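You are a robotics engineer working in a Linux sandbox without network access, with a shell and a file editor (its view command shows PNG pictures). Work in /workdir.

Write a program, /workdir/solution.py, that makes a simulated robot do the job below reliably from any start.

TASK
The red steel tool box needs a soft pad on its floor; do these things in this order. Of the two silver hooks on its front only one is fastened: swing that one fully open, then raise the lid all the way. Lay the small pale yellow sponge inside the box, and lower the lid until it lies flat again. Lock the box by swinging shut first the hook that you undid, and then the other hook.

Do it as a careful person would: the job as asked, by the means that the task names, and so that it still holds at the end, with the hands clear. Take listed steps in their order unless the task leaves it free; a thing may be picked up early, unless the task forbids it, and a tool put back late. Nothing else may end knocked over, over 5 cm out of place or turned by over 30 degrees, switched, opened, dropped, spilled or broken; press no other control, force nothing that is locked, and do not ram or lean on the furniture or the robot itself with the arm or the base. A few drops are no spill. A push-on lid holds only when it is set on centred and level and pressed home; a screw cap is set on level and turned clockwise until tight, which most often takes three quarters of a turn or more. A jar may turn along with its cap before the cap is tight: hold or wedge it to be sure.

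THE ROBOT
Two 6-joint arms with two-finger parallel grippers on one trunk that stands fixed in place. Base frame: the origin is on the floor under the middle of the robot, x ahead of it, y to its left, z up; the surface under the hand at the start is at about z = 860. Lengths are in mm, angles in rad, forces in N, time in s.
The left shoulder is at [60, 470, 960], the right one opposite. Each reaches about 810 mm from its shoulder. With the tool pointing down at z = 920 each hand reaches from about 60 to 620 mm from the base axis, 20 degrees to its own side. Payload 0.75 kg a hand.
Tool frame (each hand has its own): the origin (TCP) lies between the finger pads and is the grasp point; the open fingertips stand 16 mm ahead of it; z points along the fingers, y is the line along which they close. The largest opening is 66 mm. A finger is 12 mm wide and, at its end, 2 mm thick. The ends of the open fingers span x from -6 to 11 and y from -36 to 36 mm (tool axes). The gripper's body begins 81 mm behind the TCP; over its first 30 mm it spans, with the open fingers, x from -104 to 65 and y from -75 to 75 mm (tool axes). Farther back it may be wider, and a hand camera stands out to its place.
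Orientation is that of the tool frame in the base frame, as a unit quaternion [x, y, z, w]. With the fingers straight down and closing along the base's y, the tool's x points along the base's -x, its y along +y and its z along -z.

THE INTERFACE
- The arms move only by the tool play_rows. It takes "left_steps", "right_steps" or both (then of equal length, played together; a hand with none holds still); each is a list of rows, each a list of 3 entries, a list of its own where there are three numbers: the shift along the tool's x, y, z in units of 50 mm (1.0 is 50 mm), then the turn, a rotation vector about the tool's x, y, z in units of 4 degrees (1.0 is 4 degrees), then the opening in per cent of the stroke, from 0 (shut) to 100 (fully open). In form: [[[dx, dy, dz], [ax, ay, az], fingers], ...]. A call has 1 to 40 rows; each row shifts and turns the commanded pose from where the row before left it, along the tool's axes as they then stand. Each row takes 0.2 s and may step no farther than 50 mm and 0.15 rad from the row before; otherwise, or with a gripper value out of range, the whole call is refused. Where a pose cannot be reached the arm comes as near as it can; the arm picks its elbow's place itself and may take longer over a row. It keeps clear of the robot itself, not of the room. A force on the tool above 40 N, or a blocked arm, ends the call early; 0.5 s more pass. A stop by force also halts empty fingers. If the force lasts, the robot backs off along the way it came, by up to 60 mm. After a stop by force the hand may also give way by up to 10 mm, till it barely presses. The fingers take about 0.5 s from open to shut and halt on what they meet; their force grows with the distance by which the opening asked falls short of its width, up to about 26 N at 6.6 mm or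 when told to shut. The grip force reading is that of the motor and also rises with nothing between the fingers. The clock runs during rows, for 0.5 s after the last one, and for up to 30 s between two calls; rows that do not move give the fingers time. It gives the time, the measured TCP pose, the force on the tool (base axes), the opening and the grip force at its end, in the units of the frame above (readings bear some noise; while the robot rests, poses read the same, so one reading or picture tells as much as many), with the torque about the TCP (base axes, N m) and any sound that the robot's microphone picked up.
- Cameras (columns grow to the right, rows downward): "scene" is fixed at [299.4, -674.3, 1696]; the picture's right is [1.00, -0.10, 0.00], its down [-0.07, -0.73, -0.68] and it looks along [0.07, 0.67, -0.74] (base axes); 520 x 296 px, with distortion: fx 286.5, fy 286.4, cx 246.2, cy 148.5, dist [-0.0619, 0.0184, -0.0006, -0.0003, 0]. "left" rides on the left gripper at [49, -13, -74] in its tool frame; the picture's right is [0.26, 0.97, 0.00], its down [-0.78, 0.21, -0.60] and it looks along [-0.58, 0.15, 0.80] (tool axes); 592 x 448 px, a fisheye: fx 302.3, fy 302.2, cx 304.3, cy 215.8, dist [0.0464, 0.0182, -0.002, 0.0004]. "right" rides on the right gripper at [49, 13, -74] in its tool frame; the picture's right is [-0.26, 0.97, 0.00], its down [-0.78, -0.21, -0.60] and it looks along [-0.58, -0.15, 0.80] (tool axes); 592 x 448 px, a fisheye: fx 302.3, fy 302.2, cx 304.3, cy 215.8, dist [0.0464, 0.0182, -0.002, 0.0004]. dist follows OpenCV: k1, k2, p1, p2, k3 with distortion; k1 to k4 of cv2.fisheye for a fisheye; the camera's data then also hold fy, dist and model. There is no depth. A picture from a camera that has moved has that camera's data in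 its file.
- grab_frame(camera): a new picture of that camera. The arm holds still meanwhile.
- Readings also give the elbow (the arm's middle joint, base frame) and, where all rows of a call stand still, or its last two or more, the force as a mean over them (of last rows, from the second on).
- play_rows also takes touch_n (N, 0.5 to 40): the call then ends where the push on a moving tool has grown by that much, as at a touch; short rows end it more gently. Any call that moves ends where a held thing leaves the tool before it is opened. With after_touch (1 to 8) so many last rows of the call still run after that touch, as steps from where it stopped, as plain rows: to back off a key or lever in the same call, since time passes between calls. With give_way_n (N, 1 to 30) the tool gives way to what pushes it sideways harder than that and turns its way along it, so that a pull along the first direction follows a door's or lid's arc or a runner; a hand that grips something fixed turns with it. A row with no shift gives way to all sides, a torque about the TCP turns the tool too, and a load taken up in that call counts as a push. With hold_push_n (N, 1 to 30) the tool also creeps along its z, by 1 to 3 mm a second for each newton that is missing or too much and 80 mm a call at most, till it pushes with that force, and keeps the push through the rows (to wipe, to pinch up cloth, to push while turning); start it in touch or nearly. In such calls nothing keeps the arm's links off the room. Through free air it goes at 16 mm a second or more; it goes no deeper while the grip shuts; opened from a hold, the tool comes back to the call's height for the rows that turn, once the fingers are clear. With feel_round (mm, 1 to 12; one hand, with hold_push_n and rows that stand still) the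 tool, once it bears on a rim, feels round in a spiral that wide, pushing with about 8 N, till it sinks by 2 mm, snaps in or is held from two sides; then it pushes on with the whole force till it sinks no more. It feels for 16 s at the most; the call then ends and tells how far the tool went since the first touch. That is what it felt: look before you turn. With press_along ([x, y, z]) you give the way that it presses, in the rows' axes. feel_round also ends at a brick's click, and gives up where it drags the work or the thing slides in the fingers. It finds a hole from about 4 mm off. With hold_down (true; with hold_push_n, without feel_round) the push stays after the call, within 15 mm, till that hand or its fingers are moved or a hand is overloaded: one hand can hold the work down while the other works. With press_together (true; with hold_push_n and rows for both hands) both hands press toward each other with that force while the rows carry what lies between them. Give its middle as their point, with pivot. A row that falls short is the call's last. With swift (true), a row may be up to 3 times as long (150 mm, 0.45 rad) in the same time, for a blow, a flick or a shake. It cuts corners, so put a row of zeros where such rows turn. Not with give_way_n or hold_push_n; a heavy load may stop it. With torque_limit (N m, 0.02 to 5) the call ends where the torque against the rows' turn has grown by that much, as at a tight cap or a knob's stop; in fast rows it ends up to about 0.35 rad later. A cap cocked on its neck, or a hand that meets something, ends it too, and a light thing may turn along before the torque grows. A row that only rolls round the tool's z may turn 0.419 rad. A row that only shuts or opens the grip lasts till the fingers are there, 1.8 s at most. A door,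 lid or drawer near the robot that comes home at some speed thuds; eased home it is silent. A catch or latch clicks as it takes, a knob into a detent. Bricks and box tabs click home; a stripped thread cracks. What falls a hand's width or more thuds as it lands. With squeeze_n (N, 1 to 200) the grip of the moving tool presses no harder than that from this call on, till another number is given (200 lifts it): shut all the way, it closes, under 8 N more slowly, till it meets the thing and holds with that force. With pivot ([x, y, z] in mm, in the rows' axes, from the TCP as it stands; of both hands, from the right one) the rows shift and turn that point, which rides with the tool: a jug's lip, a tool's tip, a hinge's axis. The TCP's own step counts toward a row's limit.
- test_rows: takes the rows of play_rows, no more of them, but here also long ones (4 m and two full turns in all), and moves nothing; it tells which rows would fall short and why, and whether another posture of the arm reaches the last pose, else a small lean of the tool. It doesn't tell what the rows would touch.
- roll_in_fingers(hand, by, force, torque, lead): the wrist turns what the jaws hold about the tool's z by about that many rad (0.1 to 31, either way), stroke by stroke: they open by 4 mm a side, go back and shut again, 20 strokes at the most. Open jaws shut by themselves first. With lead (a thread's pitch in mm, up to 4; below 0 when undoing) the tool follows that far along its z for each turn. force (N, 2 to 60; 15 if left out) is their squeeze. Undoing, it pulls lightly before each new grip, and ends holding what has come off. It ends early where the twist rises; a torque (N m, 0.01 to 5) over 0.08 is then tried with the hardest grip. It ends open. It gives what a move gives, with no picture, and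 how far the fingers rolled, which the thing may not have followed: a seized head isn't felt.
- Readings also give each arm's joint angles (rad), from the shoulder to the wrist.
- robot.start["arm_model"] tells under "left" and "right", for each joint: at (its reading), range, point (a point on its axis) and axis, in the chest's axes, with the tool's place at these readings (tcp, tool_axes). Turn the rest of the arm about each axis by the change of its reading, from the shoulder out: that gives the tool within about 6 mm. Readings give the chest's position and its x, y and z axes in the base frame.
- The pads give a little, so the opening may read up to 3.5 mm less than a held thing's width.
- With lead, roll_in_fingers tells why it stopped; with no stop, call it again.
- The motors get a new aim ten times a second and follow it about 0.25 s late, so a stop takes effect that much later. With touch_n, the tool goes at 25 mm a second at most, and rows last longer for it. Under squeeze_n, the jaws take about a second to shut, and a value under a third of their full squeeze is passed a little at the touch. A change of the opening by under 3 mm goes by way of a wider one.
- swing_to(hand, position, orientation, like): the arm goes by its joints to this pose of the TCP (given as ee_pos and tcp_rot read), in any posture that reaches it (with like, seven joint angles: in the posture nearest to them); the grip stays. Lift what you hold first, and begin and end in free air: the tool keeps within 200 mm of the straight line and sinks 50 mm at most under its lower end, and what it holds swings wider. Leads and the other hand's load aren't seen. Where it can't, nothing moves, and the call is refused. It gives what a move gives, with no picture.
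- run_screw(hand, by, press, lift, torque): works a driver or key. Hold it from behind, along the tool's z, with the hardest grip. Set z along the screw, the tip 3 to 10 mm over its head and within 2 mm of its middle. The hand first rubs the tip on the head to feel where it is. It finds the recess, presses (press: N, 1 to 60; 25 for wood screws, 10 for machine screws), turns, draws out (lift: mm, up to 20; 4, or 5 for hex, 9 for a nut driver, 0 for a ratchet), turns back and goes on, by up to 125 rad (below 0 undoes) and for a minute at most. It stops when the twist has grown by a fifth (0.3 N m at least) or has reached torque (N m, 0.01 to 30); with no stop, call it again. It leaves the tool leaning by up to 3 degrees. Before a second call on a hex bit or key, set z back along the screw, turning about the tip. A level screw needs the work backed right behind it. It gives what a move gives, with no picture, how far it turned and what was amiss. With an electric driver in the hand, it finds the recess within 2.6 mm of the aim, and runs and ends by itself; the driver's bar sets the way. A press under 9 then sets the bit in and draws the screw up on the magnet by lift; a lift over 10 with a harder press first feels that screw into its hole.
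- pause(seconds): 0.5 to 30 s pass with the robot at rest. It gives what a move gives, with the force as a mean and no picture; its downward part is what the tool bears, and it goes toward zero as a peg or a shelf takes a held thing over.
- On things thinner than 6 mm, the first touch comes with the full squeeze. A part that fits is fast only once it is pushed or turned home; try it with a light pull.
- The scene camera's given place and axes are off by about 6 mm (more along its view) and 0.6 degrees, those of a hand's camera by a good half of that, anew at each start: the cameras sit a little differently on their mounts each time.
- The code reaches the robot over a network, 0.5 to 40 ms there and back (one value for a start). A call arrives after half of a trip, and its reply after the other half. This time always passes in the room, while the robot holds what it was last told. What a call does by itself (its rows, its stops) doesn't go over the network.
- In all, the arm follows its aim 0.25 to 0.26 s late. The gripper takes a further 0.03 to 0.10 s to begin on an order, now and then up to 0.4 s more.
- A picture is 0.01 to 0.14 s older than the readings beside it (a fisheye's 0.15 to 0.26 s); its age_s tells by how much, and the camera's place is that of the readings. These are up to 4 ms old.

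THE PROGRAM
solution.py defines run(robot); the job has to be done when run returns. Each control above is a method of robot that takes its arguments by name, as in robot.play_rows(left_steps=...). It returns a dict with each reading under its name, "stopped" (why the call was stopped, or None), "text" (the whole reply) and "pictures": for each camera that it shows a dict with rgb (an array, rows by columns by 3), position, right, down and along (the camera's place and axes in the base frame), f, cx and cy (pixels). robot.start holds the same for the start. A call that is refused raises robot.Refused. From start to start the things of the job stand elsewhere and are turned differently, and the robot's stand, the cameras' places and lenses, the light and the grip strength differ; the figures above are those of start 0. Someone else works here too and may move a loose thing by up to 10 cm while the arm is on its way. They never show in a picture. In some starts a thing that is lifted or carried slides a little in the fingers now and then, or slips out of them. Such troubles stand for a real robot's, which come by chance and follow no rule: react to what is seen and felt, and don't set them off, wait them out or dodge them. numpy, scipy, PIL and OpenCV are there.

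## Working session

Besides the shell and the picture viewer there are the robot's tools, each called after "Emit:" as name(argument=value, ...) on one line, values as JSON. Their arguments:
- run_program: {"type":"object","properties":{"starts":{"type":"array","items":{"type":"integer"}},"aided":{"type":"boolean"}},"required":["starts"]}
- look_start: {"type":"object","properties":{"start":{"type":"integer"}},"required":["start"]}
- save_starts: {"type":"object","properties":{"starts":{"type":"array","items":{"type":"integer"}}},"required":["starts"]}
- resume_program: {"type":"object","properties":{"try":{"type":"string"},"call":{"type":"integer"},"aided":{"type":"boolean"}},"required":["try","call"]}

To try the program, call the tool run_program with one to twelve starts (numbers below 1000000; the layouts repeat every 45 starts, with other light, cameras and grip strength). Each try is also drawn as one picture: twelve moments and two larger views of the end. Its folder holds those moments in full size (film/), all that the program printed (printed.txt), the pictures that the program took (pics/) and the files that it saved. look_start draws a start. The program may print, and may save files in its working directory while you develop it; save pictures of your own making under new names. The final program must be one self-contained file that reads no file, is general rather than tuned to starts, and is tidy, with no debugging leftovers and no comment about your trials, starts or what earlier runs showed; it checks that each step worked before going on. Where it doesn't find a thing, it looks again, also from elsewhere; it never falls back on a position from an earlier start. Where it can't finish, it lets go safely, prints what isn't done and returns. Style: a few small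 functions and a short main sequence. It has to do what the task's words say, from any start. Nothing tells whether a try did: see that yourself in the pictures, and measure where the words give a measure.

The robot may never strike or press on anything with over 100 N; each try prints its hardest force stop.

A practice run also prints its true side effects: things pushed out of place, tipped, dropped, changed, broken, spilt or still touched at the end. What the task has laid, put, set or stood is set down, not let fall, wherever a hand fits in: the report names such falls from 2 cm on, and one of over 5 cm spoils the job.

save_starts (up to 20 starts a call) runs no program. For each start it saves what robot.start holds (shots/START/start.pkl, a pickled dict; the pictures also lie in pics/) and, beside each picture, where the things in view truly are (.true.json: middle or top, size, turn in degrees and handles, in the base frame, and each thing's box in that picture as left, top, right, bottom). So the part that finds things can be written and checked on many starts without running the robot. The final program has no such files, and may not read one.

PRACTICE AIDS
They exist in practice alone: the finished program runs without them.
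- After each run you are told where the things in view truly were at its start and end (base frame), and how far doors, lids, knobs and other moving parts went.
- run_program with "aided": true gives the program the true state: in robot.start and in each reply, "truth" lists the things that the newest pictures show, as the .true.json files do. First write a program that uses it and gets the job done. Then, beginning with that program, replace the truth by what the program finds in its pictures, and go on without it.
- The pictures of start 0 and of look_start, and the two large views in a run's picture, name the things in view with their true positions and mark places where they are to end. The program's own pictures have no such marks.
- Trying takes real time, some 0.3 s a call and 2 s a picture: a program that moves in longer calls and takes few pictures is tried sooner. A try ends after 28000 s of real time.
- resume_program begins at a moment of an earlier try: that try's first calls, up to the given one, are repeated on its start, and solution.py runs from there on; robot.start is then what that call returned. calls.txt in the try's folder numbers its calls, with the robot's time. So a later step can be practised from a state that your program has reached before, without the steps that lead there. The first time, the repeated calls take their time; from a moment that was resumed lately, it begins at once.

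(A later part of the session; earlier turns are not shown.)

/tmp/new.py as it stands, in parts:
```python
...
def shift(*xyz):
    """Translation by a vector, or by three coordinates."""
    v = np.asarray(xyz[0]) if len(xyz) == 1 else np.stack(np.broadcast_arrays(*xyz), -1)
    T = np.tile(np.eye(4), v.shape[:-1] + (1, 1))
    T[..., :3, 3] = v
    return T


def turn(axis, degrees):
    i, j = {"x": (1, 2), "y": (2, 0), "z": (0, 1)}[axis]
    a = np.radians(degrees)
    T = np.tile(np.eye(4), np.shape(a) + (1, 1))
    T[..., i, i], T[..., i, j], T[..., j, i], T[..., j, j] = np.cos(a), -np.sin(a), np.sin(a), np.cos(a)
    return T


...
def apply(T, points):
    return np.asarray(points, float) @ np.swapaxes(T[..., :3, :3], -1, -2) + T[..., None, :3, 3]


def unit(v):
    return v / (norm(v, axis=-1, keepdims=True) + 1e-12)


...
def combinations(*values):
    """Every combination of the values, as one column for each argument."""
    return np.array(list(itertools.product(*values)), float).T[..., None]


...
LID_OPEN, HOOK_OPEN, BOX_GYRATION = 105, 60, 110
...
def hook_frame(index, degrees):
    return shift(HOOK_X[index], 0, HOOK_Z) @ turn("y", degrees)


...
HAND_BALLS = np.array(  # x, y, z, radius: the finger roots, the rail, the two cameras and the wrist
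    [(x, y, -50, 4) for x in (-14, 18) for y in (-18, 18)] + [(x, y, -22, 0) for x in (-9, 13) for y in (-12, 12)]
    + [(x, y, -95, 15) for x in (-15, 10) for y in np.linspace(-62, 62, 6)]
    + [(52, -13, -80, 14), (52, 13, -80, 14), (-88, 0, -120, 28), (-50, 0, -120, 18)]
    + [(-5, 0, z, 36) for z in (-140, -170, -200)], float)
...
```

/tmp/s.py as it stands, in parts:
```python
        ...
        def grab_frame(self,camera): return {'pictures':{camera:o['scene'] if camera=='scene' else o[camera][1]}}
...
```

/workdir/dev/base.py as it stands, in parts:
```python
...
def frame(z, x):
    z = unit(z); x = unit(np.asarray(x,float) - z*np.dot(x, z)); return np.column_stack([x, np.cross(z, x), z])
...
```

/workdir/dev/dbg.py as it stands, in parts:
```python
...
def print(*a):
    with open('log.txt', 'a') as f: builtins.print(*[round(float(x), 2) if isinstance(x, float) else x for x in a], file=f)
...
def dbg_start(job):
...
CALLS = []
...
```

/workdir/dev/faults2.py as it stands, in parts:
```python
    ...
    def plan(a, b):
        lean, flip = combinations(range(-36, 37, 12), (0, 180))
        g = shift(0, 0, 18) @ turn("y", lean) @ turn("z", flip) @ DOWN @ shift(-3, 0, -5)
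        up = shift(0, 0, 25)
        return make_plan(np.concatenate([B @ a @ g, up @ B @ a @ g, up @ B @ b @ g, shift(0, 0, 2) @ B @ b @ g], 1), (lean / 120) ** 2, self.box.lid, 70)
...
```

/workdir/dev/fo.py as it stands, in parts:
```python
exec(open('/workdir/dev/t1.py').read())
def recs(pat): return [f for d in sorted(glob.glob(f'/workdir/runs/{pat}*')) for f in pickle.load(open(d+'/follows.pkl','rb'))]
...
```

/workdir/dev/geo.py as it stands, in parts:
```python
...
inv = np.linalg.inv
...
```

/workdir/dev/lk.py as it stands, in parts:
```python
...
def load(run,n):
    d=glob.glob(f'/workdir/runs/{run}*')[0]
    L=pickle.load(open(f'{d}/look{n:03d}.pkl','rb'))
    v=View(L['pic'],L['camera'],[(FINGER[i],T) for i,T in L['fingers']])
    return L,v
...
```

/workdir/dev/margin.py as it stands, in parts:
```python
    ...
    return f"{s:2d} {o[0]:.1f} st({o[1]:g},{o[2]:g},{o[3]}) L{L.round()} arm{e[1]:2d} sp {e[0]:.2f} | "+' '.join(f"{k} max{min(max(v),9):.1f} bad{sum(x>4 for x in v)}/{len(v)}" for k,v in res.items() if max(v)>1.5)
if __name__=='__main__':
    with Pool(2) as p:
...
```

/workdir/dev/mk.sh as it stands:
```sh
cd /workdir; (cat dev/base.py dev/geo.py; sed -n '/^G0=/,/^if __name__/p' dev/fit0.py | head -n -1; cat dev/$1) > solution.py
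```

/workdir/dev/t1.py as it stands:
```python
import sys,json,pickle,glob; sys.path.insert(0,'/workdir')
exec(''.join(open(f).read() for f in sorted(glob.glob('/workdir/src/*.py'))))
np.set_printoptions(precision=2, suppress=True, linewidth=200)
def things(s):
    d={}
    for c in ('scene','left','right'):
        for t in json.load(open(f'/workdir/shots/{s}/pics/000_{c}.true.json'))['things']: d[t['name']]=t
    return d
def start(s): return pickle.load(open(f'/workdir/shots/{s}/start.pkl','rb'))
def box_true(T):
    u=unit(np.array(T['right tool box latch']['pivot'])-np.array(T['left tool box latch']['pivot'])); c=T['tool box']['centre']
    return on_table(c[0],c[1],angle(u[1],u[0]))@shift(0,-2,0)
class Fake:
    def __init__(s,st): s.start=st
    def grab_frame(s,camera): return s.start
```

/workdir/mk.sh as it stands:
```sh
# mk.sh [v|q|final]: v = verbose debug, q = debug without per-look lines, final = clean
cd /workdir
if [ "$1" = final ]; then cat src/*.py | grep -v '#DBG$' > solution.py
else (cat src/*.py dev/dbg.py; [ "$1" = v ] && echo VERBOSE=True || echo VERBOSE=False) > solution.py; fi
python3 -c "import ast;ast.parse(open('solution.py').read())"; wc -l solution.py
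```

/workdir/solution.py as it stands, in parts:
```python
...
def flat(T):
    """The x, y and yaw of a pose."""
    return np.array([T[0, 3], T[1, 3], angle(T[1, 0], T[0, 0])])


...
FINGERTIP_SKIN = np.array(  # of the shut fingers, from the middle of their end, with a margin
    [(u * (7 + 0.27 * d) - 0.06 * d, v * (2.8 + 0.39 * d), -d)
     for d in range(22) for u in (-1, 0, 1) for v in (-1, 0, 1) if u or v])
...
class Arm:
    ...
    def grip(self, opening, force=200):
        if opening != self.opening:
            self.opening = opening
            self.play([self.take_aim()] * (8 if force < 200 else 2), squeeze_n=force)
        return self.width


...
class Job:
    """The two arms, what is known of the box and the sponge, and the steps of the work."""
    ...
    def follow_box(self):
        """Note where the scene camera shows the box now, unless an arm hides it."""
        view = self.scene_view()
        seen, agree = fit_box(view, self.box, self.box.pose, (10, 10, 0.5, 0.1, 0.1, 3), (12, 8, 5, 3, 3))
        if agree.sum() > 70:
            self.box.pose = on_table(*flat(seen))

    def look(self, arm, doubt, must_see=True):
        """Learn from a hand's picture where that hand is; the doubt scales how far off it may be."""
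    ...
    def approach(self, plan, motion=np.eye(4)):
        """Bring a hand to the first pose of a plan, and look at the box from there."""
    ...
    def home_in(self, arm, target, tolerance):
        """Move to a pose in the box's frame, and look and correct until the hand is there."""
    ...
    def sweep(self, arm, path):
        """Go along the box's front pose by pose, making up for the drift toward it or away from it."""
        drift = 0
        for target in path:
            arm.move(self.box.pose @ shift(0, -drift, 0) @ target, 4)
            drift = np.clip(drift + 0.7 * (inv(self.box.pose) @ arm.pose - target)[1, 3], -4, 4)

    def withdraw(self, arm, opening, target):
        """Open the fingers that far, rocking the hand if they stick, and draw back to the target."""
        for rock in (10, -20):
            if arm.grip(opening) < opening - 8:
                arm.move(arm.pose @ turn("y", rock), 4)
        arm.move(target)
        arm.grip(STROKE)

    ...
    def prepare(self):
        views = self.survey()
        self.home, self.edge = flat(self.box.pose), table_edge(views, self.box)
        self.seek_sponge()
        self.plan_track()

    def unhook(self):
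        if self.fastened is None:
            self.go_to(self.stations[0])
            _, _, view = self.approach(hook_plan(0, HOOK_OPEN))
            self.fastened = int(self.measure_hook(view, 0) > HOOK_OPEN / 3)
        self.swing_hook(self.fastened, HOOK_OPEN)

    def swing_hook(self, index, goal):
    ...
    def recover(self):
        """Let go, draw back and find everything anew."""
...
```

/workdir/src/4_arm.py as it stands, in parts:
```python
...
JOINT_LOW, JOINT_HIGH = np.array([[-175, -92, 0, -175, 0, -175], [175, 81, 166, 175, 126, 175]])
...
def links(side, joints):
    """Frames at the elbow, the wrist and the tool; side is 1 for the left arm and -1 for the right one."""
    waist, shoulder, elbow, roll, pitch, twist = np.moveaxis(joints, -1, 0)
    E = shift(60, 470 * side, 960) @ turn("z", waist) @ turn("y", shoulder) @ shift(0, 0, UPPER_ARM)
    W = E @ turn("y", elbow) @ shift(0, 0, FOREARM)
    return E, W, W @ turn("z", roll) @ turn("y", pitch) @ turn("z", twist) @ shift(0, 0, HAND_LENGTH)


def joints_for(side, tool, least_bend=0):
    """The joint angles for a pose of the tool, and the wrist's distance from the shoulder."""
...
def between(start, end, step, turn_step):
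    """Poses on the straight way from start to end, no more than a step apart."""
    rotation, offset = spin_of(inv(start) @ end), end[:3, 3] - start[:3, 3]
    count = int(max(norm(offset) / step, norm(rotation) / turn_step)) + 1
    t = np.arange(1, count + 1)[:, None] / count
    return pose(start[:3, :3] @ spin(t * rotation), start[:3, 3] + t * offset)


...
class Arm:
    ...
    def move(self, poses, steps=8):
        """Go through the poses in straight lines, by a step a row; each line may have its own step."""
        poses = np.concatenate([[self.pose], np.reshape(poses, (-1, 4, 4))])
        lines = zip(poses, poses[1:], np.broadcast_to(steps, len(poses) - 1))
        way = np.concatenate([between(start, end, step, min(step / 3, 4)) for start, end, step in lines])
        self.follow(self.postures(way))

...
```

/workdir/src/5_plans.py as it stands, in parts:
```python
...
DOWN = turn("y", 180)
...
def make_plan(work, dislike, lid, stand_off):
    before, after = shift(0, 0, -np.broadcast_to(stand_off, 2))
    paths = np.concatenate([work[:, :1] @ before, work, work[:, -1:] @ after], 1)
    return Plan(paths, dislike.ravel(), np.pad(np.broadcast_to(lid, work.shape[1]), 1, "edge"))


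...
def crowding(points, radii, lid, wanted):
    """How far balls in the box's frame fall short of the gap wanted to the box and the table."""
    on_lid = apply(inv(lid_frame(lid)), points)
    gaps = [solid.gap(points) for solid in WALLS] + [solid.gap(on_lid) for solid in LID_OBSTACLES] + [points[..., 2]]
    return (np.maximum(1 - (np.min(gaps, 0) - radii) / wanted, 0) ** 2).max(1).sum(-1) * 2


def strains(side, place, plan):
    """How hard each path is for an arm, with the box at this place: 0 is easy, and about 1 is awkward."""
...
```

```bash
cd /workdir && cat > dev/hooksim.py <<'E'
# quasi-static sweep: finger frustum on a spring against the hook's tab
exec(open('/workdir/dev/t1.py').read())
D=50
FV=np.array([(x,s*(1.3+0.4*d),15.2-d) for d in (0,D) for x in (-0.6-0.34*d,9.5+0.21*d) for s in (-1,1)])
FN=unit(np.array([(0,0,1),(0,1,0.4),(0,-1,0.4),(1,0,0.21),(-1,0,0.34)]))
FE=unit(np.array([(1,0,0),(0,1,0)]+[FV[i+4]-FV[i] for i in range(4)]))
TAB=np.array(list(itertools.product((7.5,11),(-125,-109),(44,63))),float)
def mtv(T,verts):
    """T: (n,4,4) finger in hook frame. depth and the direction in which the finger must move."""
    R=T[:,:3,:3]; V=apply(T,FV); n=len(T)
    e=FE@np.swapaxes(R,1,2)
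    ax=np.concatenate([np.tile(np.eye(3),(n,1,1)),FN@np.swapaxes(R,1,2),unit(np.cross(e[:,:,None],np.eye(3))).reshape(n,-1,3)],1)
    ax=np.concatenate([ax,-ax],1)
    dep=(ax@verts.T).max(-1)-(ax@np.swapaxes(V,1,2)).min(-1)
    dep=np.where(norm(ax,axis=-1)>0.5,dep,99)
    k=dep.argmin(1); return dep[range(n),k],ax[range(n),k]
def sim(path,start,goal,errs,k=1.5,need=4,mu=0.5):
    """path: poses in the box frame (hook 0). gives the final hook angle and the peak force for each error"""
    way=np.concatenate([between(a,b,0.7,2) for a,b in zip(path[:-1],path[1:])])
    n=len(errs); th=np.full(n,float(start)); sense=np.sign(goal-start); defl=np.zeros((n,3)); peak=np.zeros(n)
    for T in way:
        defl*=0.85
        for _ in range(3):
            H=inv(hook_frame(0,th)); P=H@shift(errs+defl)@T
            d,a=mtv(P,TAB); hit=d>0
            w=np.einsum('nji,nj->ni',H[:,:3,:3],a)
            N=k*np.maximum((defl*w).sum(1)+d,0)
            c=-(a@np.array([0.985,0,-0.17]))*sense
            s=np.sqrt(np.maximum(1-c*c,0))
            moves=hit&(N*(c+mu*s*0.5)>need)&(c>0.05)
            step=np.where(moves,np.minimum(np.minimum(d,N/k-need/k/np.maximum(c+mu*s*0.5,1e-3))/np.maximum(c,0.05),0.5)/58*57.3,0)
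            new=np.clip(th+sense*step,0,60)
            defl+=w*np.where(hit,np.maximum(d-abs(new-th)/57.3*58*c,0),0)[:,None]; th=new
        peak=np.maximum(peak,k*norm(defl,axis=1)*(abs(th-goal)>1))
    return th,peak
def rate(path,start,goal,sd=2.5,n=300,**kw):
    errs=np.random.default_rng(0).normal(0,sd,(n,3))
    p=np.concatenate([path[1:2]@shift(0,0,-14),path[1:-1]])
    th,peak=sim(p,start,goal,errs,**kw)
    return (abs(th-goal)>15).mean(),(abs(th-goal)>2).mean(),np.percentile(peak,90)
def one(goal,shut,opened,outward,roll=0,zf=None,span=None,attempt=0,nd=22):
    skin0=np.array([(u * (7 + 0.27 * d) - 0.06 * d, v * (2.8 + 0.39 * d), -d) for d in range(nd) for u in (-1, 0, 1) for v in (-1, 0, 1) if u or v])
    if goal == HOOK_OPEN:
        sense, angles = 1, np.linspace(-25, goal + 4 + 2 * attempt, 10)
        depth = np.interp(angles, (24, 36), (-120.3 + attempt, -114))
    else:
        sense, angles, depth = -1, np.linspace(HOOK_OPEN + (span or 14), goal - 7 - 3 * attempt, 10), -112
    shut, opened, outward, roll = combinations([shut],[opened],[outward],[roll])
    along = shut + (opened - shut) * np.clip(angles / HOOK_OPEN, 0, 1)
    hand = turn("y", along) @ turn("x", outward) @ turn("z", 90 + roll) @ DOWN
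    skin = apply(turn("y", -angles) @ hand, skin0)
    lean=np.maximum(sense * np.sin(np.radians(along - angles)), 0)
    z = 50 + 5*lean if zf is None else zf(lean,outward)
    heights = skin[..., 2] + z[..., None]
    y = depth - np.where(heights < 66, skin[..., 1], -99).max(-1)
    at_tab = (skin[..., 1] + y[..., None] > -125) & (abs(heights - 53.5) < 9.5)
    x = 9.25 - sense * (1.75 + np.where(at_tab, sense * skin[..., 0], 0).max(-1))
    tips = hook_frame(0, angles) @ shift(x, y, z) @ turn("y", -angles)
    return make_plan(tips @ hand @ shift(-4.4, 0, -15.2), shut, 0, 80).paths[0], np.hypot(x,z)[0]
if __name__=='__main__':
    for c in [(15,15,22),(15,15,35),(15,15,50),(15,15,65),(30,25,35),(45,25,22),(45,35,15),(30,35,35),(30,45,35),(45,45,35),(45,45,15),(45,55,22)]:
        out=[]
        for zf in (None,lambda l,o:50+0*l,lambda l,o:50-5*l,lambda l,o:50-10*l):
            p,r=one(0,*c,zf=zf); a=rate(p,60,0)
            out.append('r%2.0f miss%3.0f%% short%3.0f%% F%4.1f'%(r[2],100*a[0],100*a[1],a[2]))
        print(c,' | '.join(out))
E
time python3 dev/hooksim.py
```

```text
(15, 15, 22) r62 miss 46% short 94% F30.9 | r61 miss 36% short 85% F25.3 | r59 miss 30% short 70% F19.8 | r56 miss 28% short 63% F18.1
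(15, 15, 35) r62 miss 36% short 91% F29.5 | r62 miss 30% short 85% F27.4 | r59 miss 19% short 69% F21.7 | r56 miss 17% short 63% F17.5
(15, 15, 50) r62 miss 31% short 97% F27.8 | r61 miss 20% short 94% F25.1 | r58 miss 21% short 94% F23.2 | r56 miss 11% short 89% F21.0
(15, 15, 65) r61 miss 23% short100% F25.9 | r58 miss  8% short 99% F22.6 | r55 miss  7% short 99% F22.9 | r53 miss  5% short 97% F21.2
(30, 25, 35) r58 miss 20% short 97% F24.9 | r58 miss 10% short 92% F21.9 | r57 miss  8% short 89% F19.9 | r56 miss  9% short 87% F17.9
(45, 25, 22) r59 miss 35% short 99% F27.2 | r58 miss 21% short 97% F25.7 | r57 miss 17% short 97% F24.1 | r56 miss 22% short 97% F22.0
(45, 35, 15) r57 miss 12% short 99% F25.7 | r56 miss  8% short 97% F24.5 | r56 miss  5% short 97% F23.6 | r55 miss  3% short 96% F22.1
(30, 35, 35) r56 miss  7% short 98% F22.3 | r55 miss  4% short 96% F20.8 | r55 miss  5% short 95% F19.7 | r54 miss  5% short 94% F18.5
(30, 45, 35) r55 miss  4% short100% F21.5 | r54 miss  3% short 99% F20.7 | r53 miss  3% short 98% F20.0 | r53 miss  2% short 97% F19.2
(45, 45, 35) r55 miss 14% short100% F22.4 | r54 miss 10% short100% F21.8 | r53 miss  8% short100% F21.3 | r53 miss  7% short100% F20.7
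(45, 45, 15) r55 miss  5% short100% F23.9 | r55 miss  3% short 99% F23.3 | r54 miss  3% short 98% F22.8 | r54 miss  3% short 97% F22.4
(45, 55, 22) r54 miss  4% short100% F21.7 | r54 miss  4% short100% F21.6 | r54 miss  4% short100% F22.0 | r53 miss  4% short100% F21.9
real	1m29.620s
user	1m29.536s
sys	0m0.088s
```

```bash
cd /workdir && cat > /tmp/p4.py <<'E'
__name__='x'
exec(open('/workdir/dev/hooksim.py').read())
FV=np.array([(x,s*(2.6+0.4*d),16.2-d) for d in (0,D) for x in (-2-0.34*d,11+0.21*d) for s in (-1,1)])
from multiprocessing import Pool
ZF=(None,lambda l,o:50+0*l,lambda l,o:50-5*l,lambda l,o:48-5*l)
def f(a):
    g,c=a; out=[]
    for zf in ZF:
        p,r=one(g,*c,zf=zf); a=rate(p,60-g,g,sd=2.2,n=400,need=2)
        out.append('r%2.0f miss%4.1f%% short%3.0f%% F%4.1f'%(r[2 if g==0 else 3],100*a[0],100*a[1],a[2]))
    return f'{g} {c} '+' | '.join(out)
jobs=[(0,c) for c in [(15,15,22),(15,15,35),(15,15,50),(15,15,65),(30,25,35),(45,25,22),(45,35,15),(30,35,35),(30,45,35),(45,45,35),(45,45,15)]]+[(60,c) for c in [(15,15,35),(30,15,10),(45,35,15),(45,25,15),(15,15,65)]]
import os
for j in jobs: print(f(j),flush=True)
E
nproc; time python3 /tmp/p4.py
```

```text
2
0 (15, 15, 22) r62 miss 1.8% short 45% F21.5 | r61 miss 0.2% short 25% F15.1 | r59 miss 0.2% short  9% F17.8 | r57 miss 0.2% short 10% F19.3
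0 (15, 15, 35) r62 miss 1.0% short 44% F19.6 | r62 miss 1.0% short 26% F14.1 | r59 miss 0.5% short  9% F 9.5 | r57 miss 0.5% short  8% F 8.7
0 (15, 15, 50) r62 miss 1.2% short 62% F19.2 | r61 miss 1.0% short 46% F16.0 | r58 miss 1.0% short 49% F17.3 | r57 miss 0.8% short 46% F16.7
0 (15, 15, 65) r61 miss 1.2% short 95% F20.7 | r58 miss 0.5% short 82% F19.0 | r55 miss 0.5% short 83% F19.3 | r54 miss 0.5% short 85% F19.2
0 (30, 25, 35) r58 miss 1.0% short 71% F18.8 | r58 miss 0.8% short 52% F15.3 | r57 miss 0.5% short 37% F12.5 | r56 miss 0.8% short 56% F13.1
0 (45, 25, 22) r59 miss 1.5% short 88% F22.6 | r58 miss 0.8% short 80% F18.9 | r57 miss 0.5% short 78% F17.5 | r56 miss 0.5% short 76% F16.0
0 (45, 35, 15) r57 miss 0.5% short 88% F22.2 | r56 miss 0.2% short 78% F20.7 | r56 miss 0.2% short 72% F19.5 | r54 miss 0.2% short 70% F17.5
0 (30, 35, 35) r56 miss 0.2% short 83% F17.8 | r55 miss 0.8% short 69% F16.0 | r55 miss 0.5% short 64% F15.0 | r54 miss 0.2% short 51% F13.0
0 (30, 45, 35) r55 miss 0.2% short 90% F18.5 | r54 miss 0.2% short 86% F17.6 | r53 miss 0.2% short 78% F16.6 | r52 miss 0.5% short 80% F16.5
0 (45, 45, 35) r55 miss 0.8% short 96% F20.0 | r54 miss 0.5% short 93% F19.1 | r53 miss 0.5% short 92% F18.2 | r52 miss 0.5% short 84% F16.6
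0 (45, 45, 15) r55 miss 0.5% short 94% F21.6 | r55 miss 0.2% short 89% F20.9 | r54 miss 0.2% short 85% F20.1 | r53 miss 0.2% short 82% F19.2
60 (15, 15, 35) r51 miss36.2% short100% F20.5 | r50 miss39.8% short100% F20.3 | r49 miss42.8% short100% F19.4 | r47 miss48.8% short100% F19.2
60 (30, 15, 10) r52 miss 8.5% short 99% F17.9 | r51 miss 7.5% short 98% F16.9 | r49 miss 5.8% short 97% F15.5 | r47 miss 5.2% short 96% F14.8
60 (45, 35, 15) r55 miss 9.0% short 95% F17.6 | r53 miss49.8% short 97% F13.8 | r50 miss96.0% short100% F13.6 | r48 miss99.0% short100% F13.8
60 (45, 25, 15) r55 miss 8.5% short 98% F17.1 | r53 miss49.8% short 99% F14.1 | r50 miss96.0% short100% F13.6 | r48 miss99.0% short100% F13.8
60 (15, 15, 65) r51 miss43.2% short100% F22.0 | r50 miss43.0% short100% F21.9 | r49 miss41.5% short100% F21.8 | r47 miss49.2% short100% F20.8
real	2m36.322s
user	2m36.364s
sys	0m0.092s
```

```bash
cd /workdir && cat > dev/radial.py <<'E'

VAR = dict(new=False, e=0)
SKIN32 = np.array([(u * (7 + 0.27 * d) - 0.06 * d, v * (2.8 + 0.39 * d), -d) for d in range(32) for u in (-1, 0, 1) for v in (-1, 0, 1) if u or v])
_hook_plan = hook_plan
def hook_plan(index, goal, attempt=0):
    if goal == HOOK_OPEN: return _hook_plan(index, goal, attempt)
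    sense, angles, depth = -1, np.linspace(HOOK_OPEN + 14, goal - 7 - 3 * attempt, 10), -112
    shut, opened, outward, roll = combinations(
        (-20, 0, 15, 30, 45), (-20, 0, 15, 25, 35), (6, 10, 15, 22, 35, 50, 65), range(-45, 46, 15))
    along = shut + (opened - shut) * np.clip(angles / HOOK_OPEN, 0, 1)
    hand = turn("y", along) @ turn("x", outward) @ turn("z", 90 + roll) @ DOWN
    skin = apply(turn("y", -angles) @ hand, SKIN32 if VAR['new'] else FINGERTIP_SKIN)
    z = 50 + (-5 if VAR['new'] else 5) * np.maximum(sense * np.sin(np.radians(along - angles)), 0)
    heights = skin[..., 2] + z[..., None]
    y = depth - np.where(heights < 66, skin[..., 1], -99).max(-1)
    at_tab = (skin[..., 1] + y[..., None] > -125) & (abs(heights - 53.5) < 9.5)
    x = 9.25 - sense * (1.75 + np.where(at_tab, sense * skin[..., 0], 0).max(-1))
    r = np.hypot(x, z); x, z = x * (1 + VAR['e'] / r), z * (1 + VAR['e'] / r)
    tips = hook_frame(index, angles) @ shift(x, y, z) @ turn("y", -angles)
    dislike = np.square([roll / 120, (shut - opened) / 100, (opened - 20) / 100, (outward - 40) / 150]).sum(0)
    return make_plan(tips @ hand @ shift(-4.4, 0, -15.2), dislike, 0, 80)

def run(robot):
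    job = Job(robot); dbg_start(job)
    job.prepare(); job.unhook()
    def truth():
        r = job.robot.grab_frame(camera='scene'); T = {t['name']: t for t in r['truth']}
        r = job.robot.grab_frame(camera=job.busy[0].name); T.update({t['name']: t for t in r['truth']})
        return T.get('left tool box latch', {}).get('now'), np.array(T['tool box']['centre'])
    for new, e in TESTS:
        VAR.update(new=new, e=e)
        try:
            arm, path, _ = job.approach(hook_plan(0, 0))
            b0 = job.box.pose
            arm.grip(0); job.home_in(arm, path[1] @ shift(0, 0, -14), 3); job.box.hooks[0] = None
            n = len(CALLS)
            job.sweep(arm, path[1:-1])
            F = np.array([c[3] for c in CALLS[n:]])
            job.withdraw(arm, 0, job.box.pose @ np.array([path[-3], path[-1]]))
            job.follow_box(); job.look(arm, 2)
            a, c = truth()
            builtins.print('new' if new else 'old', e, 'hook', a, 'box moved', flat(inv(b0) @ job.box.pose).round(1).tolist())
            VAR.update(new=True, e=0)
            if a is not None and a > 59: job.box.hooks[0] = 60; continue
            job.swing_hook(0, HOOK_OPEN)
        except Trouble as t:
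            builtins.print('trouble', new, e, t); job.recover(); job.swing_hook(0, HOOK_OPEN)
TESTS = [(False, 0), (False, 3), (False, 6), (True, 0), (True, 3), (True, 6), (True, 9), (True, -3), (True, -6), (False, -6)]
E
bash mk.sh v; cat dev/radial.py >> solution.py
```

```text
1247 solution.py
```

Emit:
run_program(starts=[129,125,124], aided=true)

```text
start 129: the program ran to its end; ended at 1040 s after 527 calls; force stops 0; side effects: toolbox was pushed out of place; picture: runs/038_start129/film.png
truly, at the start (base frame, mm): left tool box latch middle [379.0, 232.0, 974.0], turned to 0.0 degrees (shut 0.0, open 60.0); tool box lid middle [486.0, 116.0, 1017.0], turned to -0.0 degrees (shut 0.0, open 105.0); waxing sponge middle [350.0, -70.0, 874.0]; tool box middle [488.0, 116.0, 922.0], turned -90.0 degrees; right tool box latch middle [377.0, -31.0, 955.0], turned to 60.0 degrees (shut 0.0, open 60.0); cordless drill middle [514.0, -329.0, 998.0], turned 82.0 degrees; drill chuck middle [528.0, -231.0, 1058.0], turned to 0.0 degrees (shut 0.0, open 360.0); ball-peen hammer middle [532.0, -598.0, 873.0], turned 86.0 degrees; drill battery middle [514.0, -324.0, 884.0], turned 82.0 degrees; soapstone stick middle [620.0, -540.0, 862.0], turned -75.0 degrees
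truly, at the end (base frame, mm): left tool box latch middle [188.0, 386.0, 955.0], turned to 60.0 degrees (shut 0.0, open 60.0); tool box lid middle [289.0, 286.0, 1017.0], turned to -0.0 degrees (shut 0.0, open 105.0); waxing sponge middle [350.0, -70.0, 874.0]; tool box middle [291.0, 286.0, 922.0], turned -94.0 degrees; right tool box latch middle [172.0, 146.0, 955.0], turned to 60.0 degrees (shut 0.0, open 60.0)
truly, parts that move: left tool box latch turns from 0 (shut) to 60 (open) degrees: 0 at the start, 0 to 60 on the way, 60 at the end; tool box lid turns from 0 (shut) to 105 (open) degrees: -0 at the start, -0 to -0 on the way, -0 at the end; right tool box latch turns from 0 (shut) to 60 (open) degrees: 60 at the start, 60 to 60 on the way, 60 at the end; drill chuck turns from 0 (shut) to 360 (open) degrees: 0 at the start, 0 to 0 on the way, 0 at the end; drill direction switch slides from -5 (shut) to 5 (open) mm: 5 at the start, 5 to 5 on the way, 5 at the end; drill trigger slides from 0 (shut) to 8 (open) mm: -0 at the start, -0 to -0 on the way, -0 at the end
old 0 hook 0.0 box moved [-1.0, 0.3, -0.3]
old 3 hook 0.0 box moved [-0.1, 0.4, -0.2]
old 6 hook 60.0 box moved [0.2, 0.3, -0.1]
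new 0 hook 34.5 box moved [2.9, 15.8, -2.0]
new 3 hook 0.0 box moved [0.0, -0.0, -0.1]
new 6 hook 0.0 box moved [-1.1, -0.8, -0.2]
new 9 hook 0.0 box moved [0.1, -0.2, 0.0]
new -3 hook 0.0 box moved [-1.1, 1.3, -0.4]
new -6 hook 0.0 box moved [-1.2, 0.9, -0.4]
old -6 hook 0.0 box moved [-1.5, 0.4, -0.3]

start 125: the program ran to its end; ended at 982 s after 494 calls; force stops 0; side effects: toolbox was pushed out of place; picture: runs/038_start125/film.png
truly, at the start (base frame, mm): left tool box latch middle [366.0, 189.0, 974.0], turned to 0.0 degrees (shut 0.0, open 60.0); tool box lid middle [476.0, 76.0, 1017.0], turned to -0.0 degrees (shut 0.0, open 105.0); waxing sponge middle [350.0, -270.0, 874.0]; tool box middle [478.0, 76.0, 922.0], turned -89.0 degrees; right tool box latch middle [372.0, -74.0, 955.0], turned to 60.0 degrees (shut 0.0, open 60.0); drill chuck middle [528.0, -431.0, 1058.0], turned to 0.0 degrees (shut 0.0, open 360.0); drill direction switch middle [509.0, -529.0, 1024.0], slid to 5.0 (shut -5.0, open 5.0); drill trigger middle [517.0, -507.0, 1015.0], slid to -0.0 (shut 0.0, open 8.0); cordless drill middle [514.0, -529.0, 998.0], turned 82.0 degrees; drill battery release latch middle [522.0, -468.0, 886.0], turned to -0.0 degrees (shut 0.0, open 14.0); drill battery middle [514.0, -524.0, 884.0], turned 82.0 degrees; wooden vee block middle [515.0, 430.0, 876.0], turned -86.0 degrees; steel bench block middle [530.0, 570.0, 870.0], turned -97.0 degrees; centre punch middle [595.0, -385.0, 865.0], turned -102.0 degrees; ball-peen hammer middle [532.0, -798.0, 873.0], turned 86.0 degrees
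truly, at the end (base frame, mm): left tool box latch middle [210.0, 190.0, 955.0], turned to 60.0 degrees (shut 0.0, open 60.0); tool box lid middle [310.0, 91.0, 1017.0], turned to -0.0 degrees (shut 0.0, open 105.0); waxing sponge middle [350.0, -270.0, 874.0]; tool box middle [312.0, 91.0, 922.0], turned -94.0 degrees; right tool box latch middle [193.0, -49.0, 955.0], turned to 60.0 degrees (shut 0.0, open 60.0)
truly, parts that move: left tool box latch turns from 0 (shut) to 60 (open) degrees: 0 at the start, 0 to 60 on the way, 60 at the end; tool box lid turns from 0 (shut) to 105 (open) degrees: -0 at the start, -0 to -0 on the way, -0 at the end; right tool box latch turns from 0 (shut) to 60 (open) degrees: 60 at the start, 60 to 60 on the way, 60 at the end; drill chuck turns from 0 (shut) to 360 (open) degrees: 0 at the start, 0 to 0 on the way, 0 at the end; drill direction switch slides from -5 (shut) to 5 (open) mm: 5 at the start, 5 to 5 on the way, 5 at the end; drill trigger slides from 0 (shut) to 8 (open) mm: -0 at the start, -0 to -0 on the way, -0 at the end; drill battery release latch turns from 0 (shut) to 14 (open) degrees: -0 at the start, -0 to -0 on the way, -0 at the end
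old 0 hook 0.0 box moved [-2.4, -0.5, -0.5]
old 3 hook 0.0 box moved [-2.0, -0.6, -0.5]
old 6 hook 59.2 box moved [0.2, 0.1, -0.1]
new 0 hook 0.0 box moved [-2.4, -0.6, -0.3]
new 3 hook 0.0 box moved [-3.0, -0.8, -0.5]
new 6 hook 0.0 box moved [-2.8, -0.9, -0.5]
new 9 hook 0.0 box moved [-1.1, -0.1, -0.3]
new -3 hook 0.0 box moved [-5.2, -1.3, -0.9]
new -6 hook 0.0 box moved [-4.2, -1.1, -0.7]
old -6 hook 0.0 box moved [-4.0, 1.5, -1.1]

start 124: the program ran to its end; ended at 926 s after 466 calls; force stops 0; side effects: toolbox was pushed out of place; picture: runs/038_start124/film.png
truly, at the start (base frame, mm): left tool box latch middle [645.0, -138.0, 974.0], turned to 0.0 degrees (shut 0.0, open 60.0); tool box lid middle [554.0, -9.0, 1017.0], turned to -0.0 degrees (shut 0.0, open 105.0); waxing sponge middle [450.0, -270.0, 874.0]; tool box middle [552.0, -9.0, 922.0], turned 82.0 degrees; right tool box latch middle [681.0, 122.0, 955.0], turned to 60.0 degrees (shut 0.0, open 60.0); drill direction switch middle [609.0, -529.0, 1024.0], slid to 5.0 (shut -5.0, open 5.0); drill chuck middle [628.0, -431.0, 1058.0], turned to 0.0 degrees (shut 0.0, open 360.0); drill trigger middle [617.0, -507.0, 1015.0], slid to -0.0 (shut 0.0, open 8.0); cordless drill middle [614.0, -529.0, 998.0], turned 82.0 degrees; drill battery middle [614.0, -524.0, 884.0], turned 82.0 degrees; drill battery release latch middle [622.0, -468.0, 886.0], turned to -0.0 degrees (shut 0.0, open 14.0); wooden vee block middle [615.0, 430.0, 876.0], turned -86.0 degrees; steel bench block middle [630.0, 570.0, 870.0], turned -97.0 degrees
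truly, at the end (base frame, mm): left tool box latch middle [484.0, 209.0, 955.0], turned to 60.0 degrees (shut 0.0, open 60.0); tool box lid middle [376.0, 300.0, 1017.0], turned to -0.0 degrees (shut 0.0, open 105.0); waxing sponge middle [450.0, -270.0, 874.0]; tool box middle [374.0, 300.0, 922.0], turned 91.0 degrees; right tool box latch middle [482.0, 449.0, 955.0], turned to 60.0 degrees (shut 0.0, open 60.0); wooden vee block middle [615.0, 430.0, 876.0], turned -86.0 degrees; broom head middle [831.0, 167.0, 877.0], turned -107.0 degrees; steel bench block middle [630.0, 570.0, 870.0], turned -97.0 degrees; broom head bristles middle [888.0, 352.0, 877.0], turned to 0.1 degrees (shut 0.0, open 28.0); pin tin middle [760.0, 570.0, 875.0], turned -90.0 degrees
truly, parts that move: left tool box latch turns from 0 (shut) to 60 (open) degrees: 0 at the start, 0 to 60 on the way, 60 at the end; tool box lid turns from 0 (shut) to 105 (open) degrees: -0 at the start, -0 to -0 on the way, -0 at the end; right tool box latch turns from 0 (shut) to 60 (open) degrees: 60 at the start, 60 to 60 on the way, 60 at the end; drill direction switch slides from -5 (shut) to 5 (open) mm: 5 at the start, 5 to 5 on the way, 5 at the end; drill chuck turns from 0 (shut) to 360 (open) degrees: 0 at the start, 0 to 0 on the way, 0 at the end; drill trigger slides from 0 (shut) to 8 (open) mm: -0 at the start, -0 to -0 on the way, -0 at the end; drill battery release latch turns from 0 (shut) to 14 (open) degrees: -0 at the start, -0 to -0 on the way, -0 at the end; broom head bristles turns from 0 (shut) to 28 (open) degrees: 0.1 at the start, 0.1 to 0.1 on the way, 0.1 at the end
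old 0 hook 0.0 box moved [0.5, 0.4, -0.1]
old 3 hook 0.0 box moved [0.2, 0.4, -0.1]
old 6 hook 0.0 box moved [0.1, 0.3, -0.1]
new 0 hook 0.0 box moved [-0.1, 0.2, -0.1]
trouble True 3 no arm can reach the work
trouble True 6 no arm can reach the work
trouble True 9 no arm can reach the work
new -3 hook 0.0 box moved [-0.6, 0.3, -0.2]
trouble True -6 no arm can reach the work
old -6 hook 0.0 box moved [0.3, 0.1, -0.1]
```

```bash
cd /workdir && cp bak/final_034.py solution.py; awk '/^plan/{n++} n>=10 && n<=12' runs/038_start129/log.txt | cut -c1-150; echo; grep -n "^plan\|^survey" runs/038_start124/log.txt | cut -c1-100
```

```text
plan 1 0.02 334.0 [-0.24  0.37 -0.9 ] [-0.24  0.37 -0.9 ]
  scene18 233/311 [-0.2 -0.3  0.1] [ 9.8 15.6]
  look27 l 151/169 [-0.3 -0.  -0.1] [ 0.   0.  -0.2] left=60.0 lid=-0.0 right=60.0
  look28 l 92/102 [-0.5  2.5 -0.7] [-0.1 -0.2 -0.5] left=60.0 lid=-0.0 right=60.0
   off [0.2 3.9 0.1]
  look29 l 92/95 [-0.1  0.5 -0.4] [ 0.1 -0.3 -0.2] left=60.0 lid=-0.0 right=60.0
   off [ 0.3  1.  -0. ]
sweep 1.2 -0.1 -0.7 -0.0 0.7 0.3 0.1 0.3 0.2 -0.4
  scene19 246/318 [ 0.2  0.3 -0.1] [10.1 15.5]
  look30 l 190/223 [ 2.3 -3.1  1.9] [-0.3  0.   1. ] left=60.0 lid=-0.0 right=60.0
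plan 1 0.05 318.0 [-0.    0.37 -0.93] [-0.    0.37 -0.93]
  scene20 239/309 [ 0.1  0.  -0.1] [10.2 15.4]
  look31 l 142/183 [-2.7  1.3  1.9] [0.4 0.6 0.1] left=60.0 lid=-0.0 right=60.0
  look32 l 67/67 [-1.4 -2.8 -0.5] [ 0.1  0.4 -0.8] left=60.0 lid=-0.0 right=60.0
   off [ 0.3 -4.2 -0.4]
  look33 l 66/66 [-0.3 -1.6 -0.8] [ 0.1  0.1 -0.2] left=59.9 lid=-0.0 right=60.0
   off [-0.6 -3.8 -2.2]
  look34 l 66/66 [-0.7 -1.1 -0. ] [ 0.1  0.  -0.2] left=60.0 lid=-0.0 right=60.0
   off [-0.5 -3.4 -2.4]
sweep -2.2 -1.2 -0.1 2.8 1.2 0.8 -0.2 -0.5 -0.1 -0.5
  scene21 254/310 [ 2.9 15.8 -2. ] [10.9 16.2]
  look35 l 236/271 [2.  3.3 1.1] [-0.5 -0.5  1.1] left=34.5 lid=-0.0 right=60.0
plan 1 0.02 314.0 [-0.24  0.37 -0.9 ] [-0.24  0.37 -0.9 ]
  scene22 256/310 [ 0.   0.1 -0. ] [11.  16.1]
  look36 l 191/215 [0.7 0.5 0.1] [ 0.  -0.1 -0.1] left=34.5 lid=-0.0 right=60.0
  look37 l 91/113 [1.1 1.  2.1] [-0.5  0.1 -0.3] left=34.5 lid=-0.0 right=60.0
   off [0.5 2.  2.4]
  look38 l 82/104 [ 0.8 -0.6  0.6] [-0.2 -0.1 -0. ] left=34.5 lid=-0.0 right=60.0
   off [ 2.1 -0.2  0.1]
sweep -0.0 1.1 0.4 0.0 -0.5 0.7 -0.7 0.7 0.4 3.1
pushed [-2.6  3.1  4.2]
  scene23 241/311 [ 0.2 -0.1  0.1] [10.9 15.9]
  look39 l 178/215 [-2.8  0.5 -2.6] [ 0.7 -0.3 -0.1] left=60.0 lid=-0.0 right=60.0
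hook 0 59.35

2:survey [569.   -2.2  81.9] 0.91
9:plan 1 0.81 562.0 [-0.64 -0.59 -0.49] [-0.64 -0.59 -0.49]
21:plan 1 0.48 545.0 [-0.5  -0.66 -0.56] [-0.5  -0.66 -0.56]
32:plan 1 0.08 503.0 [-0.5  -0.43 -0.75] [-0.5  -0.43 -0.75]
43:plan 1 2.21 584.0 [-0.7   0.17 -0.7 ] [-0.42  0.17 -0.89]
47:plan 1 2.21 584.0 [-0.7   0.17 -0.7 ] [-0.42  0.17 -0.89]
58:plan 1 2.56 579.0 [-0.41  0.26 -0.88] [-0.68  0.26 -0.68]
66:plan 1 1.7 591.0 [-0.5   0.1  -0.86] [-0.26  0.1  -0.96]
78:plan 1 2.68 580.0 [-0.41  0.26 -0.88] [-0.68  0.26 -0.68]
86:plan 1 1.7 591.0 [-0.5   0.1  -0.86] [-0.26  0.1  -0.96]
96:plan 1 2.67 592.0 [-0.25  0.26 -0.93] [-0.68  0.26 -0.68]
105:plan 1 1.7 591.0 [-0.5   0.1  -0.86] [-0.26  0.1  -0.96]
115:plan 1 3.96 591.0 [-0.25  0.26 -0.93] [-0.68  0.26 -0.68]
129:plan 1 1.7 591.0 [-0.5   0.1  -0.86] [-0.26  0.1  -0.96]
141:plan 1 4.26 592.0 [-0.25  0.26 -0.93] [-0.68  0.26 -0.68]
144:survey [392.5 308.5  90.8] 0.8
148:plan 1 1.71 591.0 [-0.5   0.1  -0.86] [-0.26  0.1  -0.96]
160:plan 1 4.68 590.0 [-0.25  0.26 -0.93] [-0.68  0.26 -0.68]
163:survey [392.4 308.4  90.7] 0.8
167:plan 1 1.71 591.0 [-0.5   0.1  -0.86] [-0.26  0.1  -0.96]
184:plan 1 5.21 589.0 [-0.25  0.26 -0.93] [-0.68  0.26 -0.68]
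187:survey [392.2 308.6  90.7] 0.79
191:plan 1 1.7 591.0 [-0.5   0.1  -0.86] [-0.26  0.1  -0.96]
204:plan 1 3.59 592.0 [-0.25  0.26 -0.93] [-0.68  0.26 -0.68]
217:plan 1 1.7 591.0 [-0.5   0.1  -0.86] [-0.26  0.1  -0.96]
231:plan 1 4.09 581.0 [-0.41  0.26 -0.88] [-0.68  0.26 -0.68]
234:survey [392.  307.8  90.5] 0.8
238:plan 1 1.71 591.0 [-0.5   0.1  -0.86] [-0.26  0.1  -0.96]
252:plan 1 2.57 580.0 [-0.41  0.26 -0.88] [-0.68  0.26 -0.68]
262:plan 1 1.7 591.0 [-0.5   0.1  -0.86] [-0.26  0.1  -0.96]
```

```bash
cd /workdir && grep "^plan" runs/038_start129/log.txt | awk '{$1="";print}' | sort | uniq -c | sort -k3,3n | cut -c1-90 | head -30; cat > /tmp/p5.py <<'E'
exec(open('/workdir/dev/t1.py').read())
src=open('/workdir/dev/radial.py').read(); exec(src[:src.index('def run')])
C=np.array(list(itertools.product((-20, 0, 15, 30, 45), (-20, 0, 15, 25, 35), (6, 10, 15, 22, 35, 50, 65), range(-45, 46, 15))))
def parts(side,place,plan,i):
    joints, reach = joints_for(side, place @ plan.paths[i:i+1])
    margins = np.minimum(joints - JOINT_LOW - [0, 0, 0, 0, 14, 0], JOINT_HIGH - joints).min(1)
    elbow, wrist, _ = [(inv(place) @ T)[..., None, :3, 3] for T in links(side, joints)]
    forearm = wrist + (elbow - wrist) * np.linspace(0.2, 1, 5)[:, None]
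    return dict(dis=plan.dislike[i].round(2),reach=reach[0].round().astype(int).tolist(),marg=margins[0].round().tolist(),hand=crowding(apply(plan.paths[i:i+1], HAND_BALLS[:, :3]), HAND_BALLS[:, 3], plan.lid, 13).round(2),arm=crowding(forearm, 35, plan.lid, 30).round(2))
for run,n in (('038_start129',31),('038_start124',20)):
    place=pickle.load(open(f'/workdir/runs/{run}/look{n:03d}.pkl','rb'))['prior']; print(flat(place))
    for new in (False,True):
        VAR['new']=new; P=hook_plan(0,0); s=strains(1,place,P)
        for i in np.argsort(s)[:3]: print(new,C[i],s[i].round(2),parts(1,place,P,i))
E
python3 /tmp/p5.py
```

```text
      1  1 0.0 287.0 [-0.21 0.57 -0.79] [-0.21 0.57 -0.79]
      1  1 0.0 292.0 [-0.21 0.57 -0.79] [-0.21 0.57 -0.79]
      1  1 0.0 499.0 [ 0.17 0. -0.98] [ 0.17 0. -0.98]
      1  1 0.01 299.0 [-0.21 0.57 -0.79] [-0.21 0.57 -0.79]
      1  1 0.01 493.0 [ 0.17 0.17 -0.97] [ 0.17 0.17 -0.97]
      1  1 0.02 308.0 [-0.24 0.37 -0.9 ] [-0.24 0.37 -0.9 ]
      1  1 0.02 309.0 [-0.24 0.37 -0.9 ] [-0.24 0.37 -0.9 ]
      1  1 0.02 311.0 [-0.24 0.37 -0.9 ] [-0.24 0.37 -0.9 ]
      1  1 0.02 317.0 [-0.24 0.37 -0.9 ] [-0.24 0.37 -0.9 ]
      1  1 0.02 318.0 [-0.24 0.37 -0.9 ] [-0.24 0.37 -0.9 ]
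      1  1 0.02 329.0 [-0.24 0.37 -0.9 ] [-0.24 0.37 -0.9 ]
      1  1 0.02 331.0 [-0.24 0.37 -0.9 ] [-0.24 0.37 -0.9 ]
      1  1 0.02 334.0 [-0.24 0.37 -0.9 ] [-0.24 0.37 -0.9 ]
      2  1 0.02 313.0 [-0.24 0.37 -0.9 ] [-0.24 0.37 -0.9 ]
      2  1 0.02 314.0 [-0.24 0.37 -0.9 ] [-0.24 0.37 -0.9 ]
      1  1 0.03 301.0 [-0.21 0.57 -0.79] [-0.21 0.57 -0.79]
      1  1 0.03 316.0 [-0.24 0.37 -0.9 ] [-0.24 0.37 -0.9 ]
      2  1 0.03 315.0 [-0.24 0.37 -0.9 ] [-0.24 0.37 -0.9 ]
      1  1 0.04 303.0 [-0.21 0.57 -0.79] [-0.21 0.57 -0.79]
      1  1 0.05 318.0 [-0. 0.37 -0.93] [-0. 0.37 -0.93]
      1  1 0.05 505.0 [ 0.17 0.49 -0.85] [ 0.17 0.49 -0.85]
      1  1 0.08 501.0 [ 0.17 0.63 -0.75] [ 0.17 0.63 -0.75]
[300.16 298.37 -91.05]
False [15 15 22  0] 0.02 {'dis': np.float64(0.02), 'reach': [293, 231, 240, 248, 254, 259, 261, 262, 262, 261, 259, 328], 'marg': [90.0, 56.0, 31.0, 149.0, 17.0, 92.0], 'hand': array([0.]), 'arm': array([0.])}
False [15 15 15  0] 0.03 {'dis': np.float64(0.03), 'reach': [307, 244, 252, 260, 267, 271, 274, 275, 275, 274, 271, 342], 'marg': [100.0, 58.0, 33.0, 154.0, 19.0, 101.0], 'hand': array([0.]), 'arm': array([0.])}
False [ 15  15  22 -15] 0.03 {'dis': np.float64(0.03), 'reach': [294, 232, 241, 248, 255, 259, 262, 262, 262, 261, 260, 329], 'marg': [89.0, 56.0, 31.0, 149.0, 17.0, 107.0], 'hand': array([0.]), 'arm': array([0.])}
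True [ 0  0 22  0] 0.05 {'dis': np.float64(0.05), 'reach': [252, 192, 200, 210, 221, 231, 239, 244, 248, 250, 249, 318], 'marg': [94.0, 45.0, 23.0, 153.0, 24.0, 94.0], 'hand': array([0.]), 'arm': array([0.])}
True [ 0  0 15  0] 0.07 {'dis': np.float64(0.07), 'reach': [267, 206, 213, 223, 233, 243, 251, 257, 260, 262, 262, 332], 'marg': [110.0, 49.0, 26.0, 161.0, 27.0, 110.0], 'hand': array([0.]), 'arm': array([0.])}
True [ 0  0 22 15] 0.07 {'dis': np.float64(0.07), 'reach': [251, 191, 202, 209, 219, 229, 238, 244, 247, 249, 249, 318], 'marg': [94.0, 45.0, 23.0, 153.0, 24.0, 79.0], 'hand': array([0.]), 'arm': array([0.])}
[392.77 308.61  90.83]
False [45 25 15  0] 2.57 {'dis': np.float64(0.07), 'reach': [578, 542, 546, 549, 550, 551, 551, 551, 550, 549, 550, 580], 'marg': [161.0, 31.0, 34.0, 128.0, 21.0, 1.0], 'hand': array([0.15]), 'arm': array([0.])}
False [45 25 15 15] 3.48 {'dis': np.float64(0.09), 'reach': [579, 543, 546, 549, 551, 552, 552, 553, 553, 552, 553, 582], 'marg': [161.0, 31.0, 32.0, 128.0, 21.0, 16.0], 'hand': array([2.28]), 'arm': array([0.])}
False [30 15 10  0] 4.24 {'dis': np.float64(0.06), 'reach': [576, 541, 544, 547, 550, 553, 554, 556, 557, 558, 560, 592], 'marg': [156.0, 32.0, 25.0, 142.0, 20.0, 11.0], 'hand': array([2.72]), 'arm': array([0.])}
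True [45 15 15  0] 3.96 {'dis': np.float64(0.12), 'reach': [591, 554, 555, 557, 558, 558, 557, 556, 553, 550, 551, 580], 'marg': [157.0, 26.0, 25.0, 128.0, 16.0, 1.0], 'hand': array([1.23]), 'arm': array([0.])}
True [45 25 15 15] 5.22 {'dis': np.float64(0.09), 'reach': [576, 542, 543, 547, 550, 552, 552, 553, 553, 552, 554, 583], 'marg': [160.0, 30.0, 31.0, 127.0, 21.0, 16.0], 'hand': array([3.97]), 'arm': array([0.02])}
True [45 25 15  0] 7.48 {'dis': np.float64(0.07), 'reach': [575, 541, 544, 548, 549, 550, 551, 551, 551, 549, 551, 580], 'marg': [160.0, 31.0, 34.0, 128.0, 22.0, 1.0], 'hand': array([5.06]), 'arm': array([0.])}
```

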